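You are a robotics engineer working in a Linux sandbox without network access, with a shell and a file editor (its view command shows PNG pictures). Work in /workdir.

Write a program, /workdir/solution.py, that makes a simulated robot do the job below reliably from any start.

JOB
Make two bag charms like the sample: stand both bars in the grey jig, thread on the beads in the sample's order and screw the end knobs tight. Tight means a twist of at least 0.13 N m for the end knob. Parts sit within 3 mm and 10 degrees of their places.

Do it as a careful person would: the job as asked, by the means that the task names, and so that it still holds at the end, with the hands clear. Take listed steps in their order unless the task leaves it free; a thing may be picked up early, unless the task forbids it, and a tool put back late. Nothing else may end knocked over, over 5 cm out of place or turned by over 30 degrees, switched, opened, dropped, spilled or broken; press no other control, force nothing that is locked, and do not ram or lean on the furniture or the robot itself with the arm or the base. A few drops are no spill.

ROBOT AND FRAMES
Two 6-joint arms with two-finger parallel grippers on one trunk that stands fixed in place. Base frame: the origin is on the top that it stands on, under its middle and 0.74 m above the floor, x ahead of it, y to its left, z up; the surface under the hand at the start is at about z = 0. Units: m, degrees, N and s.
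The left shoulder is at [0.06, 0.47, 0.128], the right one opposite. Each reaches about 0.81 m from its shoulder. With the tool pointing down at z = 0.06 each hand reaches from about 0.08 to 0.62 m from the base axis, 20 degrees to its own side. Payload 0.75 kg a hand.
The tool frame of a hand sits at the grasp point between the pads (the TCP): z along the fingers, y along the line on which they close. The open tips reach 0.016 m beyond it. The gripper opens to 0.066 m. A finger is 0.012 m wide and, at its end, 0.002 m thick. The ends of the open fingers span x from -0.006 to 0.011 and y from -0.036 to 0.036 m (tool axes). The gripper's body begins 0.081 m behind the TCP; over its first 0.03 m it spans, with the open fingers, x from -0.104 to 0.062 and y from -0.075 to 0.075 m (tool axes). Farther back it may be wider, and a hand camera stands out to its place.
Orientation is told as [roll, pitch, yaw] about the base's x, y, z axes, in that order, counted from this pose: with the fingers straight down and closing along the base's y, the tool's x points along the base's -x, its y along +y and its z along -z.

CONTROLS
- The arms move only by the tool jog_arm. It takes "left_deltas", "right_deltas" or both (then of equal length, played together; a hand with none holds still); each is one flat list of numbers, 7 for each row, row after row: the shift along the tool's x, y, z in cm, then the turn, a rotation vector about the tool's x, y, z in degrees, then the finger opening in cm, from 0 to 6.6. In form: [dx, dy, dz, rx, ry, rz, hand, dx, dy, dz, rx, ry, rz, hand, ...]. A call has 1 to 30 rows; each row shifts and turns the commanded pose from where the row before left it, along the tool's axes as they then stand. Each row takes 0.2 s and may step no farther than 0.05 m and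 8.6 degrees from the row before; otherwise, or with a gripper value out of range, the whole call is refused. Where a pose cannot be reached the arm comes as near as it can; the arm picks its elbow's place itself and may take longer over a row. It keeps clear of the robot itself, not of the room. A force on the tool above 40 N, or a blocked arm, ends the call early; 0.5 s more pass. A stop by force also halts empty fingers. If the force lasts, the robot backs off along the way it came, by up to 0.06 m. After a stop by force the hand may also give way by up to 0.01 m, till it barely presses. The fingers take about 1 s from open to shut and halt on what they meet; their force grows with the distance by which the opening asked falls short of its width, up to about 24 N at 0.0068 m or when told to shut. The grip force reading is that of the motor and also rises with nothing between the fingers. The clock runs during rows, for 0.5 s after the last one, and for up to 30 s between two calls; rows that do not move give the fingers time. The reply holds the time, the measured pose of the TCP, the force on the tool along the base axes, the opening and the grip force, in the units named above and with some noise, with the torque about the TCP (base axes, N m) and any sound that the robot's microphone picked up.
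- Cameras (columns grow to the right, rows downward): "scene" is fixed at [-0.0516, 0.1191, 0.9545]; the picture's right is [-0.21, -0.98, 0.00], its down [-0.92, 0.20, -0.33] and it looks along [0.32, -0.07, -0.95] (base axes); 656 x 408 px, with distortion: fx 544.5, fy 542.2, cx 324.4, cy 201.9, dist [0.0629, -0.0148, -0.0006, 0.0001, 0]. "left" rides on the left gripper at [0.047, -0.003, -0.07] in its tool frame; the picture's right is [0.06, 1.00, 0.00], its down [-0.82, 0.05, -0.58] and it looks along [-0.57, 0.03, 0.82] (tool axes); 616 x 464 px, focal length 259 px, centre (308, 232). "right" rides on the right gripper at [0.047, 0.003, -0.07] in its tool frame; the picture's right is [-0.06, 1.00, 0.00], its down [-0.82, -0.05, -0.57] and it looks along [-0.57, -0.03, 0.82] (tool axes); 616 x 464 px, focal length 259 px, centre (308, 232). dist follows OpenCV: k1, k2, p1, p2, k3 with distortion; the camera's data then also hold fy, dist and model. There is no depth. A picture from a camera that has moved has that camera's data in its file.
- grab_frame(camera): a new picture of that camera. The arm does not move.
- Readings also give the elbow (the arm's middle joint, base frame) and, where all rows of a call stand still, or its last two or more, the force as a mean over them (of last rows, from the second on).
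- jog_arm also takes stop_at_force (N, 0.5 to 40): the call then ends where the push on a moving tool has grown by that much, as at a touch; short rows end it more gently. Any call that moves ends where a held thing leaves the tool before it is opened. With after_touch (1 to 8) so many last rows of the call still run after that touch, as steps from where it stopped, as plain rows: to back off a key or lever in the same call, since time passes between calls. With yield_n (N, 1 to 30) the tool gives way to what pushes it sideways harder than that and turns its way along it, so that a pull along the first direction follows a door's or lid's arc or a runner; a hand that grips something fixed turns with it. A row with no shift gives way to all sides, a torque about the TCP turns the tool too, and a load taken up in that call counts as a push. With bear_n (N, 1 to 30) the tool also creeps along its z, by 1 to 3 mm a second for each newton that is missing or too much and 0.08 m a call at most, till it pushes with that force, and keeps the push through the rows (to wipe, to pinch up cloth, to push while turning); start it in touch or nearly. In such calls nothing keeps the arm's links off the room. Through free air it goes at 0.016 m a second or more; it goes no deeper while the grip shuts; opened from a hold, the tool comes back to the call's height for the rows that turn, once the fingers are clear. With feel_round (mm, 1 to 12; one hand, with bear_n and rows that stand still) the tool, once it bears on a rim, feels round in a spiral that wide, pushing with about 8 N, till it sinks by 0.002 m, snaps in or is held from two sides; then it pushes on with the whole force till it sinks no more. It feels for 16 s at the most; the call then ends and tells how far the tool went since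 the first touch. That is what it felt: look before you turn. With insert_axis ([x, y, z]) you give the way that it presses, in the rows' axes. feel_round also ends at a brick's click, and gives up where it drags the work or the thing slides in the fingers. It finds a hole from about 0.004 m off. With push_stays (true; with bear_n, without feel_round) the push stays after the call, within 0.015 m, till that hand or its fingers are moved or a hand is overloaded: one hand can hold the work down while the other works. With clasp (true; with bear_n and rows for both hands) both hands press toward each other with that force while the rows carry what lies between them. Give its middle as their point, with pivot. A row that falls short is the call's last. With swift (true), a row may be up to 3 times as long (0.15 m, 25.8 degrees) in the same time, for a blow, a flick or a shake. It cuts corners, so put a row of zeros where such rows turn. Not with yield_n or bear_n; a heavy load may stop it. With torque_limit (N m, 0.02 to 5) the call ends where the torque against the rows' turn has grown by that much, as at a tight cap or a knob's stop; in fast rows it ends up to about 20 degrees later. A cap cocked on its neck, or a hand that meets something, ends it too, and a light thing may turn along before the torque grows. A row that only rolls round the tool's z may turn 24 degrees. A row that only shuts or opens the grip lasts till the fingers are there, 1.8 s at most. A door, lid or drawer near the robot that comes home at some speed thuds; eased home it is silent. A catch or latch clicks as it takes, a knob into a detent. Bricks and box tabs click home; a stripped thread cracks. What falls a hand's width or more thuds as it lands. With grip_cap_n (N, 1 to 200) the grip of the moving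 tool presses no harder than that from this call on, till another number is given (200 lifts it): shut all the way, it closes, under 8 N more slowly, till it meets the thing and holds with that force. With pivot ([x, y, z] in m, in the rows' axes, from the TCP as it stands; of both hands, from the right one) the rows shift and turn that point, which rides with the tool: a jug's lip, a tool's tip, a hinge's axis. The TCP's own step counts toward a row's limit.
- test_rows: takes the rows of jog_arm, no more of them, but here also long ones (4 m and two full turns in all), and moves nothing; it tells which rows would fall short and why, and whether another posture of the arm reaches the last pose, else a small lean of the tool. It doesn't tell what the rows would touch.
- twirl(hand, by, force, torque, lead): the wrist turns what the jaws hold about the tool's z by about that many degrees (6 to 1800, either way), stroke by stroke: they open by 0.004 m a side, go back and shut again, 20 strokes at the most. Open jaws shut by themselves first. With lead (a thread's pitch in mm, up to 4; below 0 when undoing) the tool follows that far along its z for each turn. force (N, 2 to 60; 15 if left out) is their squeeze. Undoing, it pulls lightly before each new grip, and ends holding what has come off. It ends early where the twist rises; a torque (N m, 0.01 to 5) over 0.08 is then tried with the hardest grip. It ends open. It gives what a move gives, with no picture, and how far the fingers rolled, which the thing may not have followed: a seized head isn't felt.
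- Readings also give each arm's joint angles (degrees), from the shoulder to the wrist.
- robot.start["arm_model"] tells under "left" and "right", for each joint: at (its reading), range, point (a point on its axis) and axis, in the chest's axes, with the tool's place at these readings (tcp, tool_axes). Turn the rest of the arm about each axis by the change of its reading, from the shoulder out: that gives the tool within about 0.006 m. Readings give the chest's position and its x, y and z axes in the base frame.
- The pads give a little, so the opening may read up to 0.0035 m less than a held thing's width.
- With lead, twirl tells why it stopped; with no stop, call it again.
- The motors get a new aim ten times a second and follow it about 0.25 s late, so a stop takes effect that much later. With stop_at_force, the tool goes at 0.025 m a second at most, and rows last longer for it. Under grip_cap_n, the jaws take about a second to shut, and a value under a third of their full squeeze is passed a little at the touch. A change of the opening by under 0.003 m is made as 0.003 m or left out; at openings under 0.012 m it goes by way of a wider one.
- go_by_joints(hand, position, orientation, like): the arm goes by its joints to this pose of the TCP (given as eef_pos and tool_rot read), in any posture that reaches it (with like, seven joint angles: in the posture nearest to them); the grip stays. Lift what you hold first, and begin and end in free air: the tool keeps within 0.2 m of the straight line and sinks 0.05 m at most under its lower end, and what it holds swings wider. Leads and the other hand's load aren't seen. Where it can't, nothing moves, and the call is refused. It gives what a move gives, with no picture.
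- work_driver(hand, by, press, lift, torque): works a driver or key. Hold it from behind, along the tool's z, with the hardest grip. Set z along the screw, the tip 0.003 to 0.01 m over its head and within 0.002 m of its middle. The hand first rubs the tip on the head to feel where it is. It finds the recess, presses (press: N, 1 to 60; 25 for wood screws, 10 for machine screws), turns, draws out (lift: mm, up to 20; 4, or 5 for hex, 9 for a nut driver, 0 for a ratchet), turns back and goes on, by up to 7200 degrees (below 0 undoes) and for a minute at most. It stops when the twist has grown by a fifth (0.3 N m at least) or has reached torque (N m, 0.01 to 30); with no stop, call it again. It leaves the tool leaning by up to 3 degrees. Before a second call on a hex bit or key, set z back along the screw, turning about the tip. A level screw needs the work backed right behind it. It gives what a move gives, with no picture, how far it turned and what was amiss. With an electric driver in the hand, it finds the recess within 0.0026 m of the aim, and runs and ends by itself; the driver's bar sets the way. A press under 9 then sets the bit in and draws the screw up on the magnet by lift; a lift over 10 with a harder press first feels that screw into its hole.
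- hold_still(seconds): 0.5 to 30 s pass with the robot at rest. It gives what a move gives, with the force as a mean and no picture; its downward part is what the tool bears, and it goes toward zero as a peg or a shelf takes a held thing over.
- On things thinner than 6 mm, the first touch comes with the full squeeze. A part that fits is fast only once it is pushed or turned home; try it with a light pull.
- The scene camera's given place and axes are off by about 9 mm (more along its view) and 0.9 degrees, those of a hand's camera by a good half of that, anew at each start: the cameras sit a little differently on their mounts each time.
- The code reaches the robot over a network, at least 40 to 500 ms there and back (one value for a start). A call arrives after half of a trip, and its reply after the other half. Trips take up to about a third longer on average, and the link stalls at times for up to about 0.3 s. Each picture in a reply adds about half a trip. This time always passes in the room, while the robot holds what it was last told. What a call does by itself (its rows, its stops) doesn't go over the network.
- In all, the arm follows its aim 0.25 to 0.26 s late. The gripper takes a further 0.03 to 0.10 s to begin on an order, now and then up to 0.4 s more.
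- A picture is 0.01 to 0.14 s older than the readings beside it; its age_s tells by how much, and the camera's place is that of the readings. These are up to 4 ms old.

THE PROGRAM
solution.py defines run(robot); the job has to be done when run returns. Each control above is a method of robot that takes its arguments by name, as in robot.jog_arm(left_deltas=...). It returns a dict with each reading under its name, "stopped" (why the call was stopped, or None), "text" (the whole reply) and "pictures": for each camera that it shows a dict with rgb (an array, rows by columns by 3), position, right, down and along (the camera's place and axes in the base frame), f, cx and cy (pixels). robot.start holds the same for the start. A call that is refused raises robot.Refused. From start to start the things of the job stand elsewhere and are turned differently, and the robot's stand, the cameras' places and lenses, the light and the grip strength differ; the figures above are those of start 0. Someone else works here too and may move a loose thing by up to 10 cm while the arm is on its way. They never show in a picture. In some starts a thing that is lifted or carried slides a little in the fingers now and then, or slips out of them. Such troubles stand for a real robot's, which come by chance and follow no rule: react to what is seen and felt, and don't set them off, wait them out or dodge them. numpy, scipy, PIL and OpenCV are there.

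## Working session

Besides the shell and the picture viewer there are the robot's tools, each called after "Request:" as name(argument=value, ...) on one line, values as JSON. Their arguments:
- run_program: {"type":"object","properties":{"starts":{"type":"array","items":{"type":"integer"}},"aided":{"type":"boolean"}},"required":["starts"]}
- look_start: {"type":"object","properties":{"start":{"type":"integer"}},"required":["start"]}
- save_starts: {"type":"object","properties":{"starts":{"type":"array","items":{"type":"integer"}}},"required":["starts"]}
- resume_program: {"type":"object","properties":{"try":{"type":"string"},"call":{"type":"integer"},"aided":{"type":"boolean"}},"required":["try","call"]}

Start 0 reads:
time_s: 0.0
left_eef_pos: [0.3375, 0.2457, 0.2186]
left_tool_rot: [0.5, 0.7, -0.1]
left_force: [0.1, -0.5, 0.1]
left_torque: [-0.03, -0.03, 0.01]
left_grip_width: 0.066
left_grip_force: 0.1
left_joint angles: [38.9, 0.1, 0.0, 91.8, 0.0, 89.0, 38.7]
left_elbow: [0.1071, 0.4319, 0.4281]
right_eef_pos: [0.3473, -0.0623, 0.2167]
right_tool_rot: [-0.8, 0.5, 0.2]
right_force: [-0.2, -0.1, -1.3]
right_torque: [-0.02, 0.0, 0.05]
right_grip_width: 0.066
right_grip_force: 0.1
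right_joint angles: [54.9, 32.0, 0.0, 45.5, 0.0, 103.5, 54.6]
right_elbow: [0.1811, -0.2991, 0.351]
chest position: [-0.0, 0.0001, 0.1279]
chest axes: [[1.0, 0.0, 0.0], [0.0, 1.0, 0.0], [0.0, 0.0, 1.0]]
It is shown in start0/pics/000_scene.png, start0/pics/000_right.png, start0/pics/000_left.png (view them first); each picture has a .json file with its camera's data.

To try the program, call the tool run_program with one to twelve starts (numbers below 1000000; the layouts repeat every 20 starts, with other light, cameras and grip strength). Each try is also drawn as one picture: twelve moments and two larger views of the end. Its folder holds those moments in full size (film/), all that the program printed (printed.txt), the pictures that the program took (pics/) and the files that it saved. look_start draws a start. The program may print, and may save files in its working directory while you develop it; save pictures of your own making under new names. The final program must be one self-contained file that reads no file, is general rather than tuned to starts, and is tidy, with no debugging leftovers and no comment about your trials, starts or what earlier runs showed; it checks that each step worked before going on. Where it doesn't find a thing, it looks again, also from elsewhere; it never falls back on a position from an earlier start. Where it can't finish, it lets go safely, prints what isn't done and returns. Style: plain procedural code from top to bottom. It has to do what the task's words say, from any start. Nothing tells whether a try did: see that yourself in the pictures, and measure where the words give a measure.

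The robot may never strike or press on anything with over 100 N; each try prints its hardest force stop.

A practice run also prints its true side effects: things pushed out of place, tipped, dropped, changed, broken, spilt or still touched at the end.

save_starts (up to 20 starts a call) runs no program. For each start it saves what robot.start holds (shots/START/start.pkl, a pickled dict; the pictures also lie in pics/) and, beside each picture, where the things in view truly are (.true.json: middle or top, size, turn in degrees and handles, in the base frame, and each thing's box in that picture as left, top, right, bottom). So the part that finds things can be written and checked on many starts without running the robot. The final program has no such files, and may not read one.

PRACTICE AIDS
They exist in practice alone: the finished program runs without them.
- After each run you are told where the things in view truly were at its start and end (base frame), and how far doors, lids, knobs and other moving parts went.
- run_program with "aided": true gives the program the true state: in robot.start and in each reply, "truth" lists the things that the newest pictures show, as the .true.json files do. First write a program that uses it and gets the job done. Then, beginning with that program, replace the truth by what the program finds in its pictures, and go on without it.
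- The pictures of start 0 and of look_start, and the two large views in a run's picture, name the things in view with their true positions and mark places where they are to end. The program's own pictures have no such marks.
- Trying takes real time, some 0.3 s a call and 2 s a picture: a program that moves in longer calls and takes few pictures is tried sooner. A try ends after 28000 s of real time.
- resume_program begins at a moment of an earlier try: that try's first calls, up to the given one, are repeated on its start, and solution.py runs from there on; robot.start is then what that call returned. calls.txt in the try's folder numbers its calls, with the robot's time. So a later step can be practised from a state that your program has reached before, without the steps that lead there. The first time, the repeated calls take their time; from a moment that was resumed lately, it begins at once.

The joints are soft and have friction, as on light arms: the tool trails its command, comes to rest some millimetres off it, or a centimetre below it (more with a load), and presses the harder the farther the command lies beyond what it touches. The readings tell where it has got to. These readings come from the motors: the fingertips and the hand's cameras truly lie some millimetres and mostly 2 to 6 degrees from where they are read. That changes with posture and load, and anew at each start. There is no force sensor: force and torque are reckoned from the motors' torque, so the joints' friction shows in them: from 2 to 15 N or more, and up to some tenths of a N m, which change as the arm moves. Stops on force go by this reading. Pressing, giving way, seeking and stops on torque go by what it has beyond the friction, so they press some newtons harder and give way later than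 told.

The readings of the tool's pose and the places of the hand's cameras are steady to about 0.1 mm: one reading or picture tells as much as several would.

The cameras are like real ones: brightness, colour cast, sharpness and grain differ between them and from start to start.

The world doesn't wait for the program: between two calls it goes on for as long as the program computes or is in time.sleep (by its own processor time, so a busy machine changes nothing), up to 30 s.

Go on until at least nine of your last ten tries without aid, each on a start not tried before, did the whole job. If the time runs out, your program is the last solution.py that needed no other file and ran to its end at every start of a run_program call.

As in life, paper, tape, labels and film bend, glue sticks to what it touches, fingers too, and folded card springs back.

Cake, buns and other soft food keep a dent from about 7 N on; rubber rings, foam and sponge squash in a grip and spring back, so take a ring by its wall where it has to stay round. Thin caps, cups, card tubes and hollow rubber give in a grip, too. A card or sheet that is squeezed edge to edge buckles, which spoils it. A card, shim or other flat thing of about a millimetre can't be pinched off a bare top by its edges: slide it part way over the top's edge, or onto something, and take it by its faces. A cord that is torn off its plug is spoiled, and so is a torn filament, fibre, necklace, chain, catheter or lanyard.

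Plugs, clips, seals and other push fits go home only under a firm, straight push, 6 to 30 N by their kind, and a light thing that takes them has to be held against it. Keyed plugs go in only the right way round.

```bash
cd /workdir; ls -laR . | head -50; cat start0/pics/*.json; nproc; free -g; python3 -c "import cv2, scipy, numpy, sys; print(cv2.__version__, scipy.__version__, numpy.__version__, sys.version)"; pip list 2>/dev/null
```

```text
.:
total 16
drwxr-xr-x  4 agent agent 4096 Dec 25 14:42 .
drwxr-xr-x 22 root  root  4096 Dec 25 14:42 ..
drwxr-xr-x  2 agent agent 4096 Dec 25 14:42 pics
drwxr-xr-x  3 agent agent 4096 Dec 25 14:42 start0

./pics:
total 8
drwxr-xr-x 2 agent agent 4096 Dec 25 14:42 .
drwxr-xr-x 4 agent agent 4096 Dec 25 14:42 ..

./start0:
total 12
drwxr-xr-x 3 agent agent 4096 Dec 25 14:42 .
drwxr-xr-x 4 agent agent 4096 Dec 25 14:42 ..
drwxr-xr-x 2 agent agent 4096 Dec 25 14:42 pics

./start0/pics:
total 1216
drwxr-xr-x 2 agent agent   4096 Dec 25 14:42 .
drwxr-xr-x 3 agent agent   4096 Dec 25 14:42 ..
-rw-r--r-- 1 agent agent    195 Jan  1  1970 000_left.json
-rw-r--r-- 1 agent agent 390434 Jan  1  1970 000_left.png
-rw-r--r-- 1 agent agent    200 Jan  1  1970 000_right.json
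-rw-r--r-- 1 agent agent 391181 Jan  1  1970 000_right.png
-rw-r--r-- 1 agent agent    279 Jan  1  1970 000_scene.json
-rw-r--r-- 1 agent agent 435323 Jan  1  1970 000_scene.png
{"position": [0.2901, 0.2417, 0.2888], "right": [-0.0577, 0.9983, 0.0123], "down": [0.8241, 0.0407, 0.565], "along": [0.5635, 0.0427, -0.825], "f": 259.2, "cx": 308.0, "cy": 232.0, "age_s": 0.04}{"position": [0.2998, -0.0595, 0.2865], "right": [0.0557, 0.9983, -0.0125], "down": [0.8227, -0.0387, 0.5671], "along": [0.5656, -0.0419, -0.8236], "f": 259.2, "cx": 308.0, "cy": 232.0, "age_s": 0.04}{"position": [-0.0516, 0.1191, 0.9545], "right": [-0.2093, -0.9778, 0.0], "down": [-0.9243, 0.1979, -0.3265], "along": [0.3193, -0.0683, -0.9452], "f": 544.5, "cx": 324.4, "cy": 201.9, "fy": 542.2, "dist": [0.0629, -0.0148, -0.0006, 0.0001, 0], "model": "radial", "age_s": 0.083}2
               total        used        free      shared  buff/cache   available
Mem:               3           0           3           0           0           3
Swap:              0           0           0
4.12.0 1.16.1 2.3.5 3.13.15 (main, Aug  5 2026, 12:25:43) [GCC 15.3.0]
```

View /workdir/start0/pics/000_scene.png

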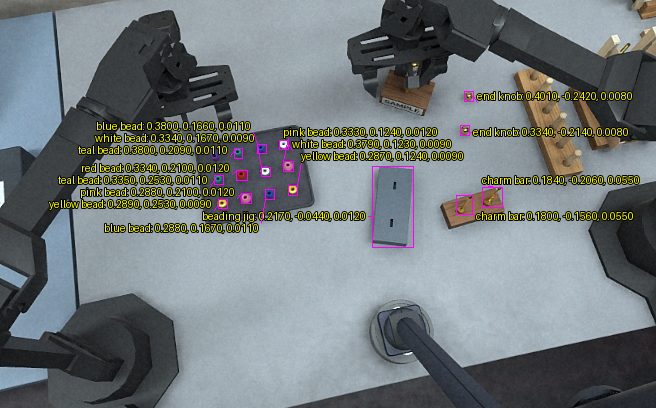

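View /workdir/start0/pics/000_right.png

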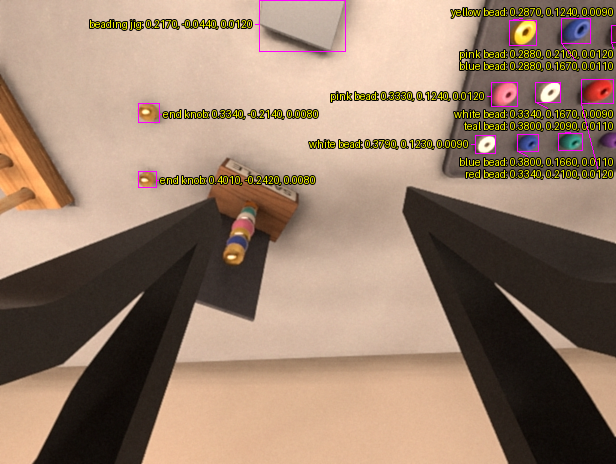

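View /workdir/start0/pics/000_left.png

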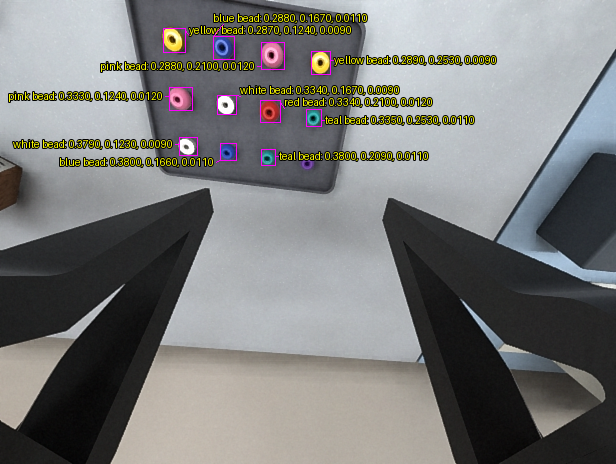

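Request:
save_starts(starts=[0,1,2,3,4,5,6,7,8,9,10,11,12,13,14,15,16,17,18,19])

```text
shots/0: start.pkl, pics/000_scene.true.json, pics/000_right.true.json, pics/000_left.true.json
shots/1: start.pkl, pics/000_scene.true.json, pics/000_right.true.json, pics/000_left.true.json
shots/2: start.pkl, pics/000_scene.true.json, pics/000_right.true.json, pics/000_left.true.json
shots/3: start.pkl, pics/000_scene.true.json, pics/000_right.true.json, pics/000_left.true.json
shots/4: start.pkl, pics/000_scene.true.json, pics/000_right.true.json, pics/000_left.true.json
shots/5: start.pkl, pics/000_scene.true.json, pics/000_right.true.json, pics/000_left.true.json
shots/6: start.pkl, pics/000_scene.true.json, pics/000_right.true.json, pics/000_left.true.json
shots/7: start.pkl, pics/000_scene.true.json, pics/000_right.true.json, pics/000_left.true.json
shots/8: start.pkl, pics/000_scene.true.json, pics/000_right.true.json, pics/000_left.true.json
shots/9: start.pkl, pics/000_scene.true.json, pics/000_right.true.json, pics/000_left.true.json
shots/10: start.pkl, pics/000_scene.true.json, pics/000_right.true.json, pics/000_left.true.json
shots/11: start.pkl, pics/000_scene.true.json, pics/000_right.true.json, pics/000_left.true.json
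shots/12: start.pkl, pics/000_scene.true.json, pics/000_right.true.json, pics/000_left.true.json
shots/13: start.pkl, pics/000_scene.true.json, pics/000_right.true.json, pics/000_left.true.json
shots/14: start.pkl, pics/000_scene.true.json, pics/000_right.true.json, pics/000_left.true.json
shots/15: start.pkl, pics/000_scene.true.json, pics/000_right.true.json, pics/000_left.true.json
shots/16: start.pkl, pics/000_scene.true.json, pics/000_right.true.json, pics/000_left.true.json
shots/17: start.pkl, pics/000_scene.true.json, pics/000_right.true.json, pics/000_left.true.json
shots/18: start.pkl, pics/000_scene.true.json, pics/000_right.true.json, pics/000_left.true.json
shots/19: start.pkl, pics/000_scene.true.json, pics/000_right.true.json, pics/000_left.true.json
```

Request:
look_start(start=1)

```text
time_s: 0.0
left_eef_pos: [0.3145, 0.2748, 0.2953]
left_tool_rot: [0.3, 0.7, -0.1]
left_force: [0.6, 0.2, 0.8]
left_torque: [0.03, -0.01, 0.01]
left_grip_width: 0.066
left_grip_force: 0.1
left_joint angles: [37.4, -5.6, 0.0, 83.5, 0.2, 102.8, 37.2]
left_elbow: [0.0839, 0.452, 0.432]
right_eef_pos: [0.2892, 0.0068, 0.2169]
right_tool_rot: [-0.7, 0.4, 0.2]
right_force: [-0.6, 0.0, -0.7]
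right_torque: [0.04, -0.04, -0.01]
right_grip_width: 0.066
right_grip_force: 0.0
right_joint angles: [64.3, 46.8, 0.0, 18.2, 0.1, 115.7, 64.1]
right_elbow: [0.1731, -0.2359, 0.29]
chest position: [-0.0001, 0.0, 0.1279]
chest axes: [[1.0, 0.0004, 0.0], [-0.0004, 1.0, 0.0], [0.0, 0.0, 1.0]]
pictures: runs/002_start1/pics/000_scene.png, runs/002_start1/pics/000_right.png, runs/002_start1/pics/000_left.png
```

```bash
cd /workdir; ls -R shots/0; cat shots/0/pics/000_scene.true.json; echo; cat shots/0/pics/000_right.true.json; python3 -c "
import pickle
s=pickle.load(open('shots/0/start.pkl','rb'))
for k,v in s.items():
    if k=='pictures':
        for c,p in v.items(): print(c,{a:(b if a!='rgb' else b.shape) for a,b in p.items()})
    else: print(k,':',v)
"
```

```text
shots/0:
pics
start.pkl

shots/0/pics:
000_left.json
000_left.png
000_left.true.json
000_right.json
000_right.png
000_right.true.json
000_scene.json
000_scene.png
000_scene.true.json
{"time_s": 0.0, "things": [{"name": "beading jig", "centre": [0.217, -0.044, 0.012], "size": [0.14, 0.06, 0.024], "yaw": 161.0, "tilt": 0, "foot_top_z": [0.0, 0.024], "box": [372, 166, 413, 247]}, {"name": "charm bar", "centre": [0.18, -0.156, 0.055], "size": [0.014, 0.014, 0.098], "yaw": -86.0, "tilt": 0, "foot_top_z": [0.006, 0.104], "box": [456, 195, 472, 214]}, {"name": "teal bead", "centre": [0.38, 0.209, 0.011], "size": [0.015, 0.015, 0.014], "yaw": 89.0, "tilt": 0, "foot_top_z": [0.004, 0.018], "box": [234, 148, 242, 158]}, {"name": "white bead", "centre": [0.379, 0.123, 0.009], "size": [0.017, 0.017, 0.01], "yaw": 89.0, "tilt": 0, "foot_top_z": [0.004, 0.014], "box": [279, 140, 288, 149]}, {"name": "pink bead", "centre": [0.288, 0.21, 0.012], "size": [0.02, 0.02, 0.016], "yaw": 89.0, "tilt": 0, "foot_top_z": [0.004, 0.02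], "box": [241, 193, 251, 203]}, {"name": "yellow bead", "centre": [0.287, 0.124, 0.009], "size": [0.017, 0.017, 0.01], "yaw": 89.0, "tilt": 0, "foot_top_z": [0.004, 0.014], "box": [288, 185, 297, 195]}, {"name": "blue bead", "centre": [0.288, 0.167, 0.011], "size": [0.017, 0.017, 0.013], "yaw": 89.0, "tilt": 0, "foot_top_z": [0.004, 0.017], "box": [265, 189, 274, 199]}, {"name": "charm bar", "centre": [0.184, -0.206, 0.055], "size": [0.014, 0.014, 0.098], "yaw": -86.0, "tilt": 0, "foot_top_z": [0.006, 0.104], "box": [482, 187, 502, 207]}, {"name": "teal bead", "centre": [0.335, 0.253, 0.011], "size": [0.015, 0.015, 0.014], "yaw": 89.0, "tilt": 0, "foot_top_z": [0.004, 0.018], "box": [214, 175, 223, 184]}, {"name": "white bead", "centre": [0.334, 0.167, 0.009], "size": [0.017, 0.017, 0.01], "yaw": 89.0, "tilt": 0, "foot_top_z": [0.004, 0.014], "box": [261, 167, 270, 176]}, {"name": "pink bead", "centre": [0.333, 0.124, 0.012], "size": [0.02, 0.02, 0.016], "yaw": 89.0, "tilt": 0, "foot_top_z": [0.004, 0.02], "box": [283, 161, 293, 171]}, {"name": "yellow bead", "centre": [0.289, 0.253, 0.009], "size": [0.017, 0.017, 0.01], "yaw": 89.0, "tilt": 0, "foot_top_z": [0.004, 0.014], "box": [218, 199, 227, 208]}, {"name": "blue bead", "centre": [0.38, 0.166, 0.011], "size": [0.017, 0.017, 0.013], "yaw": 89.0, "tilt": 0, "foot_top_z": [0.004, 0.017], "box": [257, 144, 266, 153]}, {"name": "end knob", "centre": [0.334, -0.214, 0.008], "size": [0.015, 0.015, 0.016], "yaw": 105.0, "tilt": 0, "foot_top_z": [0.0, 0.016], "box": [460, 125, 469, 135]}, {"name": "end knob", "centre": [0.401, -0.242, 0.008], "size": [0.015, 0.015, 0.016], "yaw": 149.0, "tilt": 0, "foot_top_z": [0.0, 0.016], "box": [464, 91, 473, 101]}, {"name": "red bead", "centre": [0.334, 0.21, 0.012], "size": [0.02, 0.02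, 0.016], "yaw": 89.0, "tilt": 0, "foot_top_z": [0.004, 0.02], "box": [236, 170, 247, 180]}]}
{"time_s": 0.0, "things": [{"name": "beading jig", "centre": [0.217, -0.044, 0.012], "size": [0.14, 0.06, 0.024], "yaw": 161.0, "tilt": 0, "foot_top_z": [0.0, 0.024], "box": [259, 0, 345, 51]}, {"name": "charm bar", "centre": [0.18, -0.156, 0.055], "size": [0.014, 0.014, 0.098], "yaw": -86.0, "tilt": 0, "foot_top_z": [0.006, 0.104]}, {"name": "teal bead", "centre": [0.38, 0.209, 0.011], "size": [0.015, 0.015, 0.014], "yaw": 89.0, "tilt": 0, "foot_top_z": [0.004, 0.018], "box": [558, 133, 582, 150]}, {"name": "white bead", "centre": [0.379, 0.123, 0.009], "size": [0.017, 0.017, 0.01], "yaw": 89.0, "tilt": 0, "foot_top_z": [0.004, 0.014], "box": [475, 135, 495, 153]}, {"name": "pink bead", "centre": [0.288, 0.21, 0.012], "size": [0.02, 0.02, 0.016], "yaw": 89.0, "tilt": 0, "foot_top_z": [0.004, 0.02], "box": [611, 25, 616, 42]}, {"name": "yellow bead", "centre": [0.287, 0.124, 0.009], "size": [0.017, 0.017, 0.01], "yaw": 89.0, "tilt": 0, "foot_top_z": [0.004, 0.014], "box": [509, 20, 536, 45]}, {"name": "blue bead", "centre": [0.288, 0.167, 0.011], "size": [0.017, 0.017, 0.013], "yaw": 89.0, "tilt": 0, "foot_top_z": [0.004, 0.017], "box": [561, 18, 590, 43]}, {"name": "charm bar", "centre": [0.184, -0.206, 0.055], "size": [0.014, 0.014, 0.098], "yaw": -86.0, "tilt": 0, "foot_top_z": [0.006, 0.104]}, {"name": "teal bead", "centre": [0.335, 0.253, 0.011], "size": [0.015, 0.015, 0.014], "yaw": 89.0, "tilt": 0, "foot_top_z": [0.004, 0.018]}, {"name": "white bead", "centre": [0.334, 0.167, 0.009], "size": [0.017, 0.017, 0.01], "yaw": 89.0, "tilt": 0, "foot_top_z": [0.004, 0.014], "box": [535, 82, 560, 102]}, {"name": "pink bead", "centre": [0.333, 0.124, 0.012], "size": [0.02, 0.02, 0.016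], "yaw": 89.0, "tilt": 0, "foot_top_z": [0.004, 0.02], "box": [491, 82, 517, 106]}, {"name": "yellow bead", "centre": [0.289, 0.253, 0.009], "size": [0.017, 0.017, 0.01], "yaw": 89.0, "tilt": 0, "foot_top_z": [0.004, 0.014]}, {"name": "blue bead", "centre": [0.38, 0.166, 0.011], "size": [0.017, 0.017, 0.013], "yaw": 89.0, "tilt": 0, "foot_top_z": [0.004, 0.017], "box": [517, 134, 538, 151]}, {"name": "end knob", "centre": [0.334, -0.214, 0.008], "size": [0.015, 0.015, 0.016], "yaw": 105.0, "tilt": 0, "foot_top_z": [0.0, 0.016], "box": [138, 103, 159, 122]}, {"name": "end knob", "centre": [0.401, -0.242, 0.008], "size": [0.015, 0.015, 0.016], "yaw": 149.0, "tilt": 0, "foot_top_z": [0.0, 0.016], "box": [138, 171, 156, 187]}, {"name": "red bead", "centre": [0.334, 0.21, 0.012], "size": [0.02, 0.02, 0.016], "yaw": 89.0, "tilt": 0, "foot_top_z": [0.004, 0.02], "box": [581, 79, 613, 103]}]}stopped : None
text : time_s: 0.0
left_eef_pos: [0.3375, 0.2457, 0.2186]
left_tool_rot: [0.5, 0.7, -0.1]
left_force: [0.1, -0.5, 0.1]
left_torque: [-0.03, -0.03, 0.01]
left_grip_width: 0.066
left_grip_force: 0.1
left_joint angles: [38.9, 0.1, 0.0, 91.8, 0.0, 89.0, 38.7]
left_elbow: [0.1071, 0.4319, 0.4281]
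right_eef_pos: [0.3473, -0.0623, 0.2167]
right_tool_rot: [-0.8, 0.5, 0.2]
right_force: [-0.2, -0.1, -1.3]
right_torque: [-0.02, 0.0, 0.05]
right_grip_width: 0.066
right_grip_force: 0.1
right_joint angles: [54.9, 32.0, 0.0, 45.5, 0.0, 103.5, 54.6]
right_elbow: [0.1811, -0.2991, 0.351]
chest position: [-0.0, 0.0001, 0.1279]
chest axes: [[1.0, 0.0, 0.0], [0.0, 1.0, 0.0], [0.0, 0.0, 1.0]]
time_s : 0.0
left_eef_pos : [0.3375, 0.2457, 0.2186]
left_tool_rot : [0.5, 0.7, -0.1]
left_force : [0.1, -0.5, 0.1]
left_torque : [-0.03, -0.03, 0.01]
left_grip_width : 0.066
left_grip_force : 0.1
left_joint angles : [38.9, 0.1, 0.0, 91.8, 0.0, 89.0, 38.7]
left_elbow : [0.1071, 0.4319, 0.4281]
right_eef_pos : [0.3473, -0.0623, 0.2167]
right_tool_rot : [-0.8, 0.5, 0.2]
right_force : [-0.2, -0.1, -1.3]
right_torque : [-0.02, 0.0, 0.05]
right_grip_width : 0.066
right_grip_force : 0.1
right_joint angles : [54.9, 32.0, 0.0, 45.5, 0.0, 103.5, 54.6]
right_elbow : [0.1811, -0.2991, 0.351]
chest position : [-0.0, 0.0001, 0.1279]
chest axes : [[1.0, 0.0, 0.0], [0.0, 1.0, 0.0], [0.0, 0.0, 1.0]]
scene {'position': array([-0.0516,  0.1191,  0.9545]), 'right': array([-0.2093, -0.9778,  0.    ]), 'down': array([-0.9243,  0.1979, -0.3265]), 'along': array([ 0.3193, -0.0683, -0.9452]), 'f': 544.5, 'cx': 324.4, 'cy': 201.9, 'fy': 542.2, 'dist': array([ 0.0629, -0.0148, -0.0006,  0.0001,  0.    ]), 'model': 'radial', 'age_s': 0.083, 'rgb': (408, 656, 3)}
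right {'position': array([ 0.2998, -0.0595,  0.2865]), 'right': array([ 0.0557,  0.9983, -0.0125]), 'down': array([ 0.8227, -0.0387,  0.5671]), 'along': array([ 0.5656, -0.0419, -0.8236]), 'f': 259.2, 'cx': 308.0, 'cy': 232.0, 'age_s': 0.04, 'rgb': (464, 616, 3)}
left {'position': array([0.2901, 0.2417, 0.2888]), 'right': array([-0.0577,  0.9983,  0.0123]), 'down': array([0.8241, 0.0407, 0.565 ]), 'along': array([ 0.5635,  0.0427, -0.825 ]), 'f': 259.2, 'cx': 308.0, 'cy': 232.0, 'age_s': 0.04, 'rgb': (464, 616, 3)}
arm_model : {'left': {'at': [38.92, 0.09, 0.0, 91.77, 0.05, 89.05, 38.75], 'range': [[-175.0, 175.0], [-104.0, 70.0], [0.0, 0.0], [2.0, 178.0], [-175.0, 175.0], [-105.0, 126.0], [-175.0, 175.0]], 'point': [[0.06, 0.47, -0.048], [0.06, 0.47, 0.0], [0.06, 0.47, 0.0], [0.1067, 0.4323, 0.2999], [0.2622, 0.3067, 0.2935], [0.34, 0.2439, 0.2902], [0.3386, 0.2449, 0.1855]], 'axis': [[0.0, 0.0, -1.0], [0.6282, 0.778, 0.0], [0.0, 0.0, 0.0], [0.6282, 0.778, 0.0], [-0.7776, 0.6279, 0.0325], [0.6282, 0.7781, -0.0008], [0.0129, -0.0093, 0.9999]], 'slides': [False, False, False, False, False, False, False], 'tcp': [0.3375, 0.2458, 0.0905], 'tool_axes': [[-0.9999, 0.0021, 0.0121], [0.0022, 1.0, 0.0093], [-0.0121, 0.0093, -0.9999]]}, 'right': {'at': [54.85, 31.96, 0.0, 45.5, 0.0, 103.54, 54.58], 'range': [[-175.0, 175.0], [-104.0, 70.0], [0.0, 0.0], [2.0, 178.0], [-175.0, 175.0], [-105.0, 126.0], [-175.0, 175.0]], 'point': [[0.06, -0.47, -0.048], [0.06, -0.47, 0.0], [0.06, -0.47, 0.0], [0.1805, -0.2989, 0.223], [0.2929, -0.1392, 0.2665], [0.3491, -0.0594, 0.2882], [0.348, -0.0609, 0.1835]], 'axis': [[0.0, 0.0, 1.0], [-0.8177, 0.5757, 0.0], [0.0, 0.0, 0.0], [-0.8177, 0.5757, 0.0], [0.562, 0.7981, 0.2172], [-0.8177, 0.5757, 0.0001], [-0.01, -0.0141, -0.9999]], 'slides': [False,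 False, False, False, False, False, False], 'tcp': [0.3472, -0.0622, 0.0885], 'tool_axes': [[-1.0, -0.0039, 0.0093], [-0.004, 0.9999, -0.0141], [-0.0092, -0.0141, -0.9999]]}}
```

View /workdir/runs/002_start1/pics/000_scene.png

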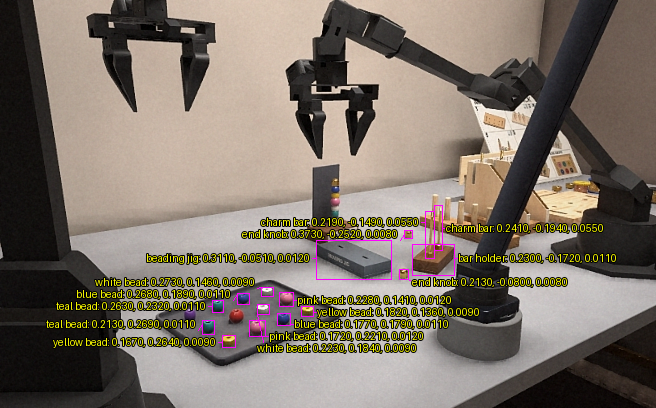

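```bash
cd /workdir; mkdir -p v; cat > mont.py <<'E'
import pickle, numpy as np, cv2, json
for cam in ['scene','left','right']:
  for part in range(2):
    ims=[]
    for i in range(part*10,part*10+10):
        s=pickle.load(open(f'shots/{i}/start.pkl','rb'))
        im=s['pictures'][cam]['rgb'][:,:,::-1].copy()
        im=cv2.resize(im,(656,408) if cam=='scene' else (616,464))
        cv2.putText(im,str(i),(5,25),0,0.9,(0,0,255),2)
        ims.append(im)
    ims+= [np.zeros_like(ims[0])]*2
    M=np.vstack([np.hstack(ims[r*3:r*3+3]) for r in range(4)])
    cv2.imwrite(f'v/m_{cam}_{part}.png',M)
for i in range(20):
    s=pickle.load(open(f'shots/{i}/start.pkl','rb'))
    p=s['pictures']
    print(i, s['left_eef_pos'], s['right_eef_pos'], p['scene']['position'], p['scene']['rgb'].shape, p['scene']['f'], p['left']['rgb'].shape, p['left']['f'], p['right']['f'], list(p['left'].keys()), s['chest position'])
    T={}
    for c in p:
        for t in json.load(open(f'shots/{i}/pics/000_{c}.true.json'))['things']:
            T[(t['name'],tuple(t['centre']))]=t
    b=[t for t in T.values() if 'bead' in t['name'] and 'jig' not in t['name']]
    for t in T.values():
        if t not in b: print('    ',t['name'],t['centre'],t['size'],t['yaw'])
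    print('    ',len(b),[ (t['name'][:-5],t['size'][0],t['size'][2]) for t in b], np.mean([t['centre'] for t in b],0).round(3), b[0]['yaw'])
E
python3 mont.py
```

```text
0 [0.3375, 0.2457, 0.2186] [0.3473, -0.0623, 0.2167] [-0.0516  0.1191  0.9545] (408, 656, 3) 544.5 (464, 616, 3) 259.2 259.2 ['position', 'right', 'down', 'along', 'f', 'cx', 'cy', 'age_s', 'rgb'] [-0.0, 0.0001, 0.1279]
     beading jig [0.217, -0.044, 0.012] [0.14, 0.06, 0.024] 161.0
     charm bar [0.18, -0.156, 0.055] [0.014, 0.014, 0.098] -86.0
     charm bar [0.184, -0.206, 0.055] [0.014, 0.014, 0.098] -86.0
     end knob [0.334, -0.214, 0.008] [0.015, 0.015, 0.016] 105.0
     end knob [0.401, -0.242, 0.008] [0.015, 0.015, 0.016] 149.0
     11 [('teal', 0.015, 0.014), ('white', 0.017, 0.01), ('pink', 0.02, 0.016), ('yellow', 0.017, 0.01), ('blue', 0.017, 0.013), ('teal', 0.015, 0.014), ('white', 0.017, 0.01), ('pink', 0.02, 0.016), ('yellow', 0.017, 0.01), ('blue', 0.017, 0.013), ('red', 0.02, 0.016)] [0.33  0.182 0.011] 89.0
1 [0.3145, 0.2748, 0.2953] [0.2892, 0.0068, 0.2169] [-0.4107  0.5569  0.3377] (408, 656, 3) 544.5 (464, 616, 3) 259.2 259.2 ['position', 'right', 'down', 'along', 'f', 'cx', 'cy', 'age_s', 'rgb'] [-0.0001, 0.0, 0.1279]
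     beading jig [0.311, -0.051, 0.012] [0.14, 0.06, 0.024] 178.0
     charm bar [0.219, -0.149, 0.055] [0.014, 0.014, 0.098] -65.0
     charm bar [0.241, -0.194, 0.055] [0.014, 0.014, 0.098] -65.0
     end knob [0.213, -0.08, 0.008] [0.015, 0.015, 0.016] 91.0
     end knob [0.373, -0.252, 0.008] [0.015, 0.015, 0.016] -156.0
     bar holder [0.23, -0.172, 0.011] [0.1, 0.045, 0.022] -65.0
     10 [('teal', 0.015, 0.014), ('white', 0.017, 0.01), ('pink', 0.02, 0.016), ('yellow', 0.017, 0.01), ('blue', 0.017, 0.013), ('teal', 0.015, 0.014), ('white', 0.017, 0.01), ('pink', 0.02, 0.016), ('yellow', 0.017, 0.01), ('blue', 0.017, 0.013)] [0.217 0.196 0.01 ] 97.0
2 [0.427, 0.3136, 0.2183] [0.2889, 0.002, 0.2166] [-0.281   0.5094  0.6558] (408, 656, 3) 544.5 (464, 616, 3) 259.2 259.2 ['position', 'right', 'down', 'along', 'f', 'cx', 'cy', 'age_s', 'rgb'] [-0.0001, -0.0001, 0.128]
     beading jig [0.211, -0.025, 0.012] [0.14, 0.06, 0.024] -49.0
     charm bar [0.339, -0.173, 0.055] [0.014, 0.014, 0.098] -84.0
     charm bar [0.344, -0.222, 0.055] [0.014, 0.014, 0.098] -84.0
     end knob [0.264, -0.144, 0.008] [0.015, 0.015, 0.016] -127.0
     end knob [0.371, -0.3, 0.008] [0.015, 0.015, 0.016] 155.0
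     sample charm [0.352, -0.071, 0.075] [0.09, 0.06, 0.15] -90.0
     10 [('teal', 0.015, 0.014), ('white', 0.017, 0.01), ('pink', 0.02, 0.016), ('yellow', 0.017, 0.01), ('blue', 0.017, 0.013), ('teal', 0.015, 0.014), ('white', 0.017, 0.01), ('pink', 0.02, 0.016), ('yellow', 0.017, 0.01), ('blue', 0.017, 0.013)] [0.324 0.175 0.01 ] 102.0
3 [0.3072, 0.2843, 0.2789] [0.2881, -0.0068, 0.2168] [-0.1899  0.5081  0.6375] (408, 656, 3) 513.0 (464, 616, 3) 259.2 259.2 ['position', 'right', 'down', 'along', 'f', 'cx', 'cy', 'age_s', 'rgb'] [0.0, 0.0, 0.1281]
     beading jig [0.248, -0.03, 0.012] [0.14, 0.06, 0.024] -56.0
     charm bar [0.226, -0.153, 0.055] [0.014, 0.014, 0.098] -96.0
     charm bar [0.221, -0.203, 0.055] [0.014, 0.014, 0.098] -96.0
     end knob [0.368, -0.206, 0.008] [0.015, 0.015, 0.016] 91.0
     end knob [0.255, -0.311, 0.008] [0.015, 0.015, 0.016] -125.0
     sample charm [0.477, -0.057, 0.075] [0.09, 0.06, 0.15] -87.0
     10 [('teal', 0.015, 0.014), ('white', 0.017, 0.01), ('pink', 0.02, 0.016), ('yellow', 0.017, 0.01), ('blue', 0.017, 0.013), ('teal', 0.015, 0.014), ('white', 0.017, 0.01), ('pink', 0.02, 0.016), ('yellow', 0.017, 0.01), ('blue', 0.017, 0.013)] [0.228 0.199 0.01 ] 88.0
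4 [0.2792, 0.2175, 0.3002] [0.3489, -0.0522, 0.2165] [-0.0394  0.4167  0.7462] (408, 656, 3) 544.5 (464, 616, 3) 259.2 259.2 ['position', 'right', 'down', 'along', 'f', 'cx', 'cy', 'age_s', 'rgb'] [-0.0001, 0.0001, 0.1282]
     beading jig [0.187, -0.056, 0.012] [0.14, 0.06, 0.024] -33.0
     charm bar [0.338, -0.198, 0.055] [0.014, 0.014, 0.098] -63.0
     charm bar [0.361, -0.243, 0.055] [0.014, 0.014, 0.098] -63.0
     end knob [0.325, -0.111, 0.008] [0.015, 0.015, 0.016] 163.0
     end knob [0.189, -0.261, 0.008] [0.015, 0.015, 0.016] -113.0
     sample charm [0.436, -0.052, 0.075] [0.09, 0.06, 0.15] -99.0
     10 [('teal', 0.015, 0.014), ('white', 0.017, 0.01), ('pink', 0.02, 0.016), ('yellow', 0.017, 0.01), ('blue', 0.017, 0.013), ('teal', 0.015, 0.014), ('white', 0.017, 0.01), ('pink', 0.02, 0.016), ('yellow', 0.017, 0.01), ('blue', 0.017, 0.013)] [0.226 0.127 0.01 ] 90.0
5 [0.273, 0.2254, 0.3032] [0.352, -0.0275, 0.2178] [-0.2701  0.373   0.7052] (408, 656, 3) 544.5 (464, 616, 3) 259.2 259.2 ['position', 'right', 'down', 'along', 'f', 'cx', 'cy', 'age_s', 'rgb'] [0.0001, 0.0, 0.128]
     beading jig [0.159, -0.07, 0.012] [0.14, 0.06, 0.024] -74.0
     charm bar [0.27, -0.13, 0.055] [0.014, 0.014, 0.098] -108.0
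     charm bar [0.255, -0.178, 0.055] [0.014, 0.014, 0.098] -108.0
     end knob [0.456, -0.053, 0.008] [0.015, 0.015, 0.016] 30.0
     end knob [0.391, -0.187, 0.008] [0.015, 0.015, 0.016] -110.0
     sample charm [0.385, -0.046, 0.075] [0.09, 0.06, 0.15] -81.0
     10 [('teal', 0.015, 0.014), ('white', 0.017, 0.01), ('pink', 0.02, 0.016), ('yellow', 0.017, 0.01), ('blue', 0.017, 0.013), ('teal', 0.015, 0.014), ('white', 0.017, 0.01), ('pink', 0.02, 0.016), ('yellow', 0.017, 0.01), ('blue', 0.017, 0.013)] [0.266 0.14  0.01 ] 105.0
6 [0.3362, 0.247, 0.2186] [0.2858, -0.0419, 0.2405] [ 0.3243 -0.5651  0.6663] (408, 656, 3) 544.5 (464, 616, 3) 259.2 259.2 ['position', 'right', 'down', 'along', 'f', 'cx', 'cy', 'age_s', 'rgb'] [0.0001, -0.0001, 0.1279]
     beading jig [0.2, -0.014, 0.012] [0.14, 0.06, 0.024] 117.0
     charm bar [0.166, -0.137, 0.055] [0.014, 0.014, 0.098] -99.0
     charm bar [0.158, -0.186, 0.055] [0.014, 0.014, 0.098] -99.0
     end knob [0.39, -0.151, 0.008] [0.015, 0.015, 0.016] 60.0
     end knob [0.287, -0.186, 0.008] [0.015, 0.015, 0.016] -125.0
     11 [('teal', 0.015, 0.014), ('white', 0.017, 0.01), ('pink', 0.02, 0.016), ('yellow', 0.017, 0.01), ('blue', 0.017, 0.013), ('teal', 0.015, 0.014), ('white', 0.017, 0.01), ('pink', 0.02, 0.016), ('yellow', 0.017, 0.01), ('blue', 0.017, 0.013), ('red', 0.02, 0.016)] [0.381 0.125 0.011] 76.0
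7 [0.3409, 0.3223, 0.3053] [0.2888, -0.0038, 0.2166] [0.2988 0.8531 0.3035] (408, 656, 3) 544.5 (464, 616, 3) 259.2 259.2 ['position', 'right', 'down', 'along', 'f', 'cx', 'cy', 'age_s', 'rgb'] [0.0001, -0.0, 0.128]
     beading jig [0.2, 0.037, 0.012] [0.14, 0.06, 0.024] 148.0
     charm bar [0.236, -0.155, 0.055] [0.014, 0.014, 0.098] -116.0
     charm bar [0.214, -0.2, 0.055] [0.014, 0.014, 0.098] -116.0
     end knob [0.268, -0.066, 0.008] [0.015, 0.015, 0.016] 105.0
     end knob [0.116, -0.108, 0.008] [0.015, 0.015, 0.016] 2.0
     sample charm [0.394, -0.043, 0.075] [0.09, 0.06, 0.15] -55.0
     10 [('teal', 0.015, 0.014), ('white', 0.017, 0.01), ('pink', 0.02, 0.016), ('yellow', 0.017, 0.01), ('blue', 0.017, 0.013), ('teal', 0.015, 0.014), ('white', 0.017, 0.01), ('pink', 0.02, 0.016), ('yellow', 0.017, 0.01), ('blue', 0.017, 0.013)] [0.34  0.221 0.01 ] 99.0
8 [0.3576, 0.3125, 0.2968] [0.2888, -0.009, 0.2165] [-0.3267  0.2569  0.745 ] (408, 656, 3) 544.5 (464, 616, 3) 259.2 259.2 ['position', 'right', 'down', 'along', 'f', 'cx', 'cy', 'age_s', 'rgb'] [0.0, 0.0, 0.1282]
     beading jig [0.177, -0.043, 0.012] [0.14, 0.06, 0.024] -37.0
     charm bar [0.204, -0.192, 0.055] [0.014, 0.014, 0.098] -59.0
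     charm bar [0.23, -0.235, 0.055] [0.014, 0.014, 0.098] -59.0
     end knob [0.305, -0.096, 0.008] [0.015, 0.015, 0.016] 77.0
     end knob [0.403, -0.153, 0.008] [0.015, 0.015, 0.016] 100.0
     sample charm [0.38, -0.031, 0.075] [0.09, 0.06, 0.15] -67.0
     10 [('teal', 0.015, 0.014), ('white', 0.017, 0.01), ('pink', 0.02, 0.016), ('yellow', 0.017, 0.01), ('blue', 0.017, 0.013), ('teal', 0.015, 0.014), ('white', 0.017, 0.01), ('pink', 0.02, 0.016), ('yellow', 0.017, 0.01), ('blue', 0.017, 0.013)] [0.329 0.166 0.01 ] 83.0
9 [0.3421, 0.2392, 0.2518] [0.3437, -0.0786, 0.2164] [-0.0799 -0.2573  0.7801] (408, 656, 3) 530.9 (464, 616, 3) 259.2 259.2 ['position', 'right', 'down', 'along', 'f', 'cx', 'cy', 'age_s', 'rgb'] [0.0, 0.0001, 0.128]
     beading jig [0.315, -0.049, 0.012] [0.14, 0.06, 0.024] -152.0
     charm bar [0.192, -0.084, 0.055] [0.014, 0.014, 0.098] -95.0
     charm bar [0.188, -0.134, 0.055] [0.014, 0.014, 0.098] -95.0
     end knob [0.253, -0.221, 0.008] [0.015, 0.015, 0.016] 64.0
     end knob [0.341, -0.147, 0.008] [0.015, 0.015, 0.016] -3.0
     sample charm [0.481, -0.034, 0.075] [0.09, 0.06, 0.15] -108.0
     10 [('teal', 0.015, 0.014), ('white', 0.017, 0.01), ('pink', 0.02, 0.016), ('yellow', 0.017, 0.01), ('blue', 0.017, 0.013), ('teal', 0.015, 0.014), ('white', 0.017, 0.01), ('pink', 0.02, 0.016), ('yellow', 0.017, 0.01), ('blue', 0.017, 0.013)] [0.336 0.15  0.01 ] 99.0
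10 [0.2796, 0.3119, 0.3107] [0.3954, -0.4698, 0.2033] [-0.3347  0.4239  0.7779] (408, 656, 3) 544.5 (464, 616, 3) 259.2 259.2 ['position', 'right', 'down', 'along', 'f', 'cx', 'cy', 'age_s', 'rgb'] [-0.0001, -0.0, 0.1281]
     beading jig [0.175, -0.042, 0.012] [0.14, 0.06, 0.024] -76.0
     charm bar [0.192, -0.162, 0.055] [0.014, 0.014, 0.098] -79.0
     charm bar [0.201, -0.211, 0.055] [0.014, 0.014, 0.098] -79.0
     end knob [0.278, -0.16, 0.008] [0.015, 0.015, 0.016] 114.0
     end knob [0.281, -0.218, 0.008] [0.015, 0.015, 0.016] 6.0
     rack side [0.262, -0.455, 0.085] [0.01, 0.16, 0.159] -90.0
     10 [('teal', 0.015, 0.014), ('white', 0.017, 0.01), ('pink', 0.02, 0.016), ('yellow', 0.017, 0.01), ('blue', 0.017, 0.013), ('teal', 0.015, 0.014), ('white', 0.017, 0.01), ('pink', 0.02, 0.016), ('yellow', 0.017, 0.01), ('blue', 0.017, 0.013)] [0.171 0.202 0.01 ] 95.0
11 [0.2664, 0.3232, 0.3436] [0.3954, -0.4706, 0.2037] [-0.0925  0.0037  1.0446] (408, 656, 3) 533.7 (464, 616, 3) 259.2 259.2 ['position', 'right', 'down', 'along', 'f', 'cx', 'cy', 'age_s', 'rgb'] [-0.0, 0.0, 0.1279]
     beading jig [0.233, 0.047, 0.012] [0.14, 0.06, 0.024] -34.0
     charm bar [0.215, -0.09, 0.055] [0.014, 0.014, 0.098] -74.0
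     charm bar [0.228, -0.138, 0.055] [0.014, 0.014, 0.098] -74.0
     end knob [0.362, 0.05, 0.008] [0.015, 0.015, 0.016] 63.0
     end knob [0.299, -0.194, 0.008] [0.015, 0.015, 0.016] 66.0
     rack side [0.312, -0.425, 0.085] [0.01, 0.16, 0.159] -90.0
     10 [('teal', 0.015, 0.014), ('white', 0.017, 0.01), ('pink', 0.02, 0.016), ('yellow', 0.017, 0.01), ('blue', 0.017, 0.013), ('teal', 0.015, 0.014), ('white', 0.017, 0.01), ('pink', 0.02, 0.016), ('yellow', 0.017, 0.01), ('blue', 0.017, 0.013)] [0.276 0.283 0.01 ] 80.0
12 [0.292, 0.199, 0.2808] [0.3455, -0.0723, 0.2163] [-0.1733  0.3039  0.8163] (408, 656, 3) 531.2 (464, 616, 3) 259.2 259.2 ['position', 'right', 'down', 'along', 'f', 'cx', 'cy', 'age_s', 'rgb'] [0.0001, 0.0001, 0.1281]
     beading jig [0.159, -0.142, 0.012] [0.14, 0.06, 0.024] -95.0
     charm bar [0.302, -0.057, 0.055] [0.014, 0.014, 0.098] -73.0
     charm bar [0.317, -0.105, 0.055] [0.014, 0.014, 0.098] -73.0
     end knob [0.247, -0.172, 0.008] [0.015, 0.015, 0.016] 104.0
     end knob [0.2, -0.29, 0.008] [0.015, 0.015, 0.016] 171.0
     bar holder [0.309, -0.081, 0.011] [0.1, 0.045, 0.022] -73.0
     10 [('teal', 0.015, 0.014), ('white', 0.017, 0.01), ('pink', 0.02, 0.016), ('yellow', 0.017, 0.01), ('blue', 0.017, 0.013), ('teal', 0.015, 0.014), ('white', 0.017, 0.01), ('pink', 0.02, 0.016), ('yellow', 0.017, 0.01), ('blue', 0.017, 0.013)] [0.189 0.178 0.01 ] 72.0
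13 [0.3305, 0.2557, 0.2427] [0.3957, -0.4708, 0.2037] [-0.4199 -0.2569  0.7442] (408, 656, 3) 528.5 (464, 616, 3) 259.2 259.2 ['position', 'right', 'down', 'along', 'f', 'cx', 'cy', 'age_s', 'rgb'] [0.0, -0.0, 0.1281]
     beading jig [0.245, -0.017, 0.012] [0.14, 0.06, 0.024] 177.0
     charm bar [0.351, -0.183, 0.055] [0.014, 0.014, 0.098] -66.0
     charm bar [0.372, -0.228, 0.055] [0.014, 0.014, 0.098] -66.0
     end knob [0.161, -0.094, 0.008] [0.015, 0.015, 0.016] 157.0
     end knob [0.261, -0.288, 0.008] [0.015, 0.015, 0.016] 169.0
     rack side [0.312, -0.455, 0.085] [0.01, 0.16, 0.159] -90.0
     rack side [0.312, -0.525, 0.085] [0.01, 0.16, 0.159] -90.0
     rack peg [0.405, -0.365, 0.039] [0.012, 0.012, 0.066] 90.0
     8 [('teal', 0.015, 0.014), ('white', 0.017, 0.01), ('pink', 0.02, 0.016), ('yellow', 0.017, 0.01), ('blue', 0.017, 0.013), ('white', 0.017, 0.01), ('pink', 0.02, 0.016), ('blue', 0.017, 0.013)] [0.281 0.157 0.01 ] 127.0
14 [0.3339, 0.2518, 0.278] [0.3449, -0.0748, 0.2168] [-0.3064 -0.1251  0.7893] (408, 656, 3) 544.5 (464, 616, 3) 259.2 259.2 ['position', 'right', 'down', 'along', 'f', 'cx', 'cy', 'age_s', 'rgb'] [0.0, 0.0, 0.128]
     beading jig [0.168, -0.04, 0.012] [0.14, 0.06, 0.024] -30.0
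     charm bar [0.224, -0.159, 0.055] [0.014, 0.014, 0.098] -57.0
     charm bar [0.251, -0.201, 0.055] [0.014, 0.014, 0.098] -57.0
     end knob [0.383, -0.104, 0.008] [0.015, 0.015, 0.016] 164.0
     end knob [0.306, -0.316, 0.008] [0.015, 0.015, 0.016] 171.0
     sample charm [0.469, -0.054, 0.075] [0.09, 0.06, 0.15] -124.0
     10 [('teal', 0.015, 0.014), ('white', 0.017, 0.01), ('pink', 0.02, 0.016), ('yellow', 0.017, 0.01), ('blue', 0.017, 0.013), ('teal', 0.015, 0.014), ('white', 0.017, 0.01), ('pink', 0.02, 0.016), ('yellow', 0.017, 0.01), ('blue', 0.017, 0.013)] [0.407 0.164 0.01 ] 85.0
15 [0.3673, 0.3205, 0.2186] [0.3418, -0.0852, 0.2168] [-0.0923  0.1763  0.9353] (408, 656, 3) 544.5 (464, 616, 3) 259.2 259.2 ['position', 'right', 'down', 'along', 'f', 'cx', 'cy', 'age_s', 'rgb'] [-0.0, -0.0001, 0.128]
     beading jig [0.206, -0.055, 0.012] [0.14, 0.06, 0.024] -160.0
     charm bar [0.175, -0.171, 0.055] [0.014, 0.014, 0.098] -122.0
     charm bar [0.148, -0.214, 0.055] [0.014, 0.014, 0.098] -122.0
     end knob [0.246, -0.198, 0.008] [0.015, 0.015, 0.016] -50.0
     end knob [0.326, -0.271, 0.008] [0.015, 0.015, 0.016] 51.0
     sample charm [0.402, -0.021, 0.075] [0.09, 0.06, 0.15] -126.0
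     10 [('teal', 0.015, 0.014), ('white', 0.017, 0.01), ('pink', 0.02, 0.016), ('yellow', 0.017, 0.01), ('blue', 0.017, 0.013), ('teal', 0.015, 0.014), ('white', 0.017, 0.01), ('pink', 0.02, 0.016), ('yellow', 0.017, 0.01), ('blue', 0.017, 0.013)] [0.214 0.129 0.01 ] 117.0
16 [0.3934, 0.4279, 0.281] [0.2892, -0.0013, 0.2163] [ 0.0586 -0.5161  0.8364] (408, 656, 3) 500.6 (464, 616, 3) 259.2 259.2 ['position', 'right', 'down', 'along', 'f', 'cx', 'cy', 'age_s', 'rgb'] [0.0001, 0.0, 0.128]
     beading jig [0.165, -0.053, 0.012] [0.14, 0.06, 0.024] 26.0
     charm bar [0.139, -0.204, 0.055] [0.014, 0.014, 0.098] -101.0
     end knob [0.247, -0.163, 0.008] [0.015, 0.015, 0.016] 55.0
     end knob [0.247, -0.292, 0.008] [0.015, 0.015, 0.016] -86.0
     sample charm [0.409, -0.093, 0.075] [0.09, 0.06, 0.15] -59.0
     11 [('teal', 0.015, 0.014), ('white', 0.017, 0.01), ('pink', 0.02, 0.016), ('yellow', 0.017, 0.01), ('blue', 0.017, 0.013), ('teal', 0.015, 0.014), ('white', 0.017, 0.01), ('pink', 0.02, 0.016), ('yellow', 0.017, 0.01), ('blue', 0.017, 0.013), ('purple', 0.015, 0.014)] [0.197 0.153 0.01 ] 58.0
17 [0.3233, 0.3071, 0.3312] [0.2888, 0.0069, 0.2164] [-0.3194  0.5289  0.551 ] (408, 656, 3) 544.5 (464, 616, 3) 259.2 259.2 ['position', 'right', 'down', 'along', 'f', 'cx', 'cy', 'age_s', 'rgb'] [-0.0, 0.0, 0.1281]
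     beading jig [0.201, -0.018, 0.012] [0.14, 0.06, 0.024] -175.0
     charm bar [0.275, -0.114, 0.055] [0.014, 0.014, 0.098] -73.0
     charm bar [0.29, -0.161, 0.055] [0.014, 0.014, 0.098] -73.0
     end knob [0.383, -0.102, 0.008] [0.015, 0.015, 0.016] 97.0
     end knob [0.211, -0.131, 0.008] [0.015, 0.015, 0.016] 79.0
     sample charm [0.368, -0.004, 0.075] [0.09, 0.06, 0.15] -78.0
     10 [('teal', 0.015, 0.014), ('white', 0.017, 0.01), ('pink', 0.02, 0.016), ('yellow', 0.017, 0.01), ('blue', 0.017, 0.013), ('teal', 0.015, 0.014), ('white', 0.017, 0.01), ('pink', 0.02, 0.016), ('yellow', 0.017, 0.01), ('blue', 0.017, 0.013)] [0.322 0.242 0.01 ] 113.0
18 [0.2671, 0.3225, 0.3438] [0.3959, -0.4708, 0.2036] [-0.3487  0.2991  0.8129] (408, 656, 3) 544.5 (464, 616, 3) 259.2 259.2 ['position', 'right', 'down', 'along', 'f', 'cx', 'cy', 'age_s', 'rgb'] [0.0001, -0.0001, 0.128]
     beading jig [0.291, -0.018, 0.012] [0.14, 0.06, 0.024] -105.0
     charm bar [0.308, -0.186, 0.055] [0.014, 0.014, 0.098] -78.0
     charm bar [0.319, -0.235, 0.055] [0.014, 0.014, 0.098] -78.0
     end knob [0.173, -0.094, 0.008] [0.015, 0.015, 0.016] -87.0
     end knob [0.036, -0.264, 0.008] [0.015, 0.015, 0.016] -16.0
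     rack side [0.262, -0.455, 0.085] [0.01, 0.16, 0.159] -90.0
     10 [('teal', 0.015, 0.014), ('white', 0.017, 0.01), ('pink', 0.02, 0.016), ('yellow', 0.017, 0.01), ('blue', 0.017, 0.013), ('teal', 0.015, 0.014), ('white', 0.017, 0.01), ('pink', 0.02, 0.016), ('yellow', 0.017, 0.01), ('blue', 0.017, 0.013)] [0.212 0.202 0.01 ] 67.0
19 [0.3115, 0.2797, 0.2941] [0.3521, -0.0339, 0.2189] [-0.3149 -0.4597  0.6609] (408, 656, 3) 544.5 (464, 616, 3) 259.2 259.2 ['position', 'right', 'down', 'along', 'f', 'cx', 'cy', 'age_s', 'rgb'] [0.0002, 0.0, 0.128]
     beading jig [0.237, -0.041, 0.012] [0.14, 0.06, 0.024] 122.0
     charm bar [0.246, -0.213, 0.055] [0.014, 0.014, 0.098] -98.0
     charm bar [0.239, -0.263, 0.055] [0.014, 0.014, 0.098] -98.0
     end knob [0.288, -0.15, 0.008] [0.015, 0.015, 0.016] -26.0
     end knob [0.327, -0.283, 0.008] [0.015, 0.015, 0.016] -123.0
     sample charm [0.454, -0.013, 0.075] [0.09, 0.06, 0.15] -98.0
     10 [('teal', 0.015, 0.014), ('white', 0.017, 0.01), ('pink', 0.02, 0.016), ('yellow', 0.017, 0.01), ('blue', 0.017, 0.013), ('teal', 0.015, 0.014), ('white', 0.017, 0.01), ('pink', 0.02, 0.016), ('yellow', 0.017, 0.01), ('blue', 0.017, 0.013)] [0.194 0.167 0.01 ] 88.0
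```

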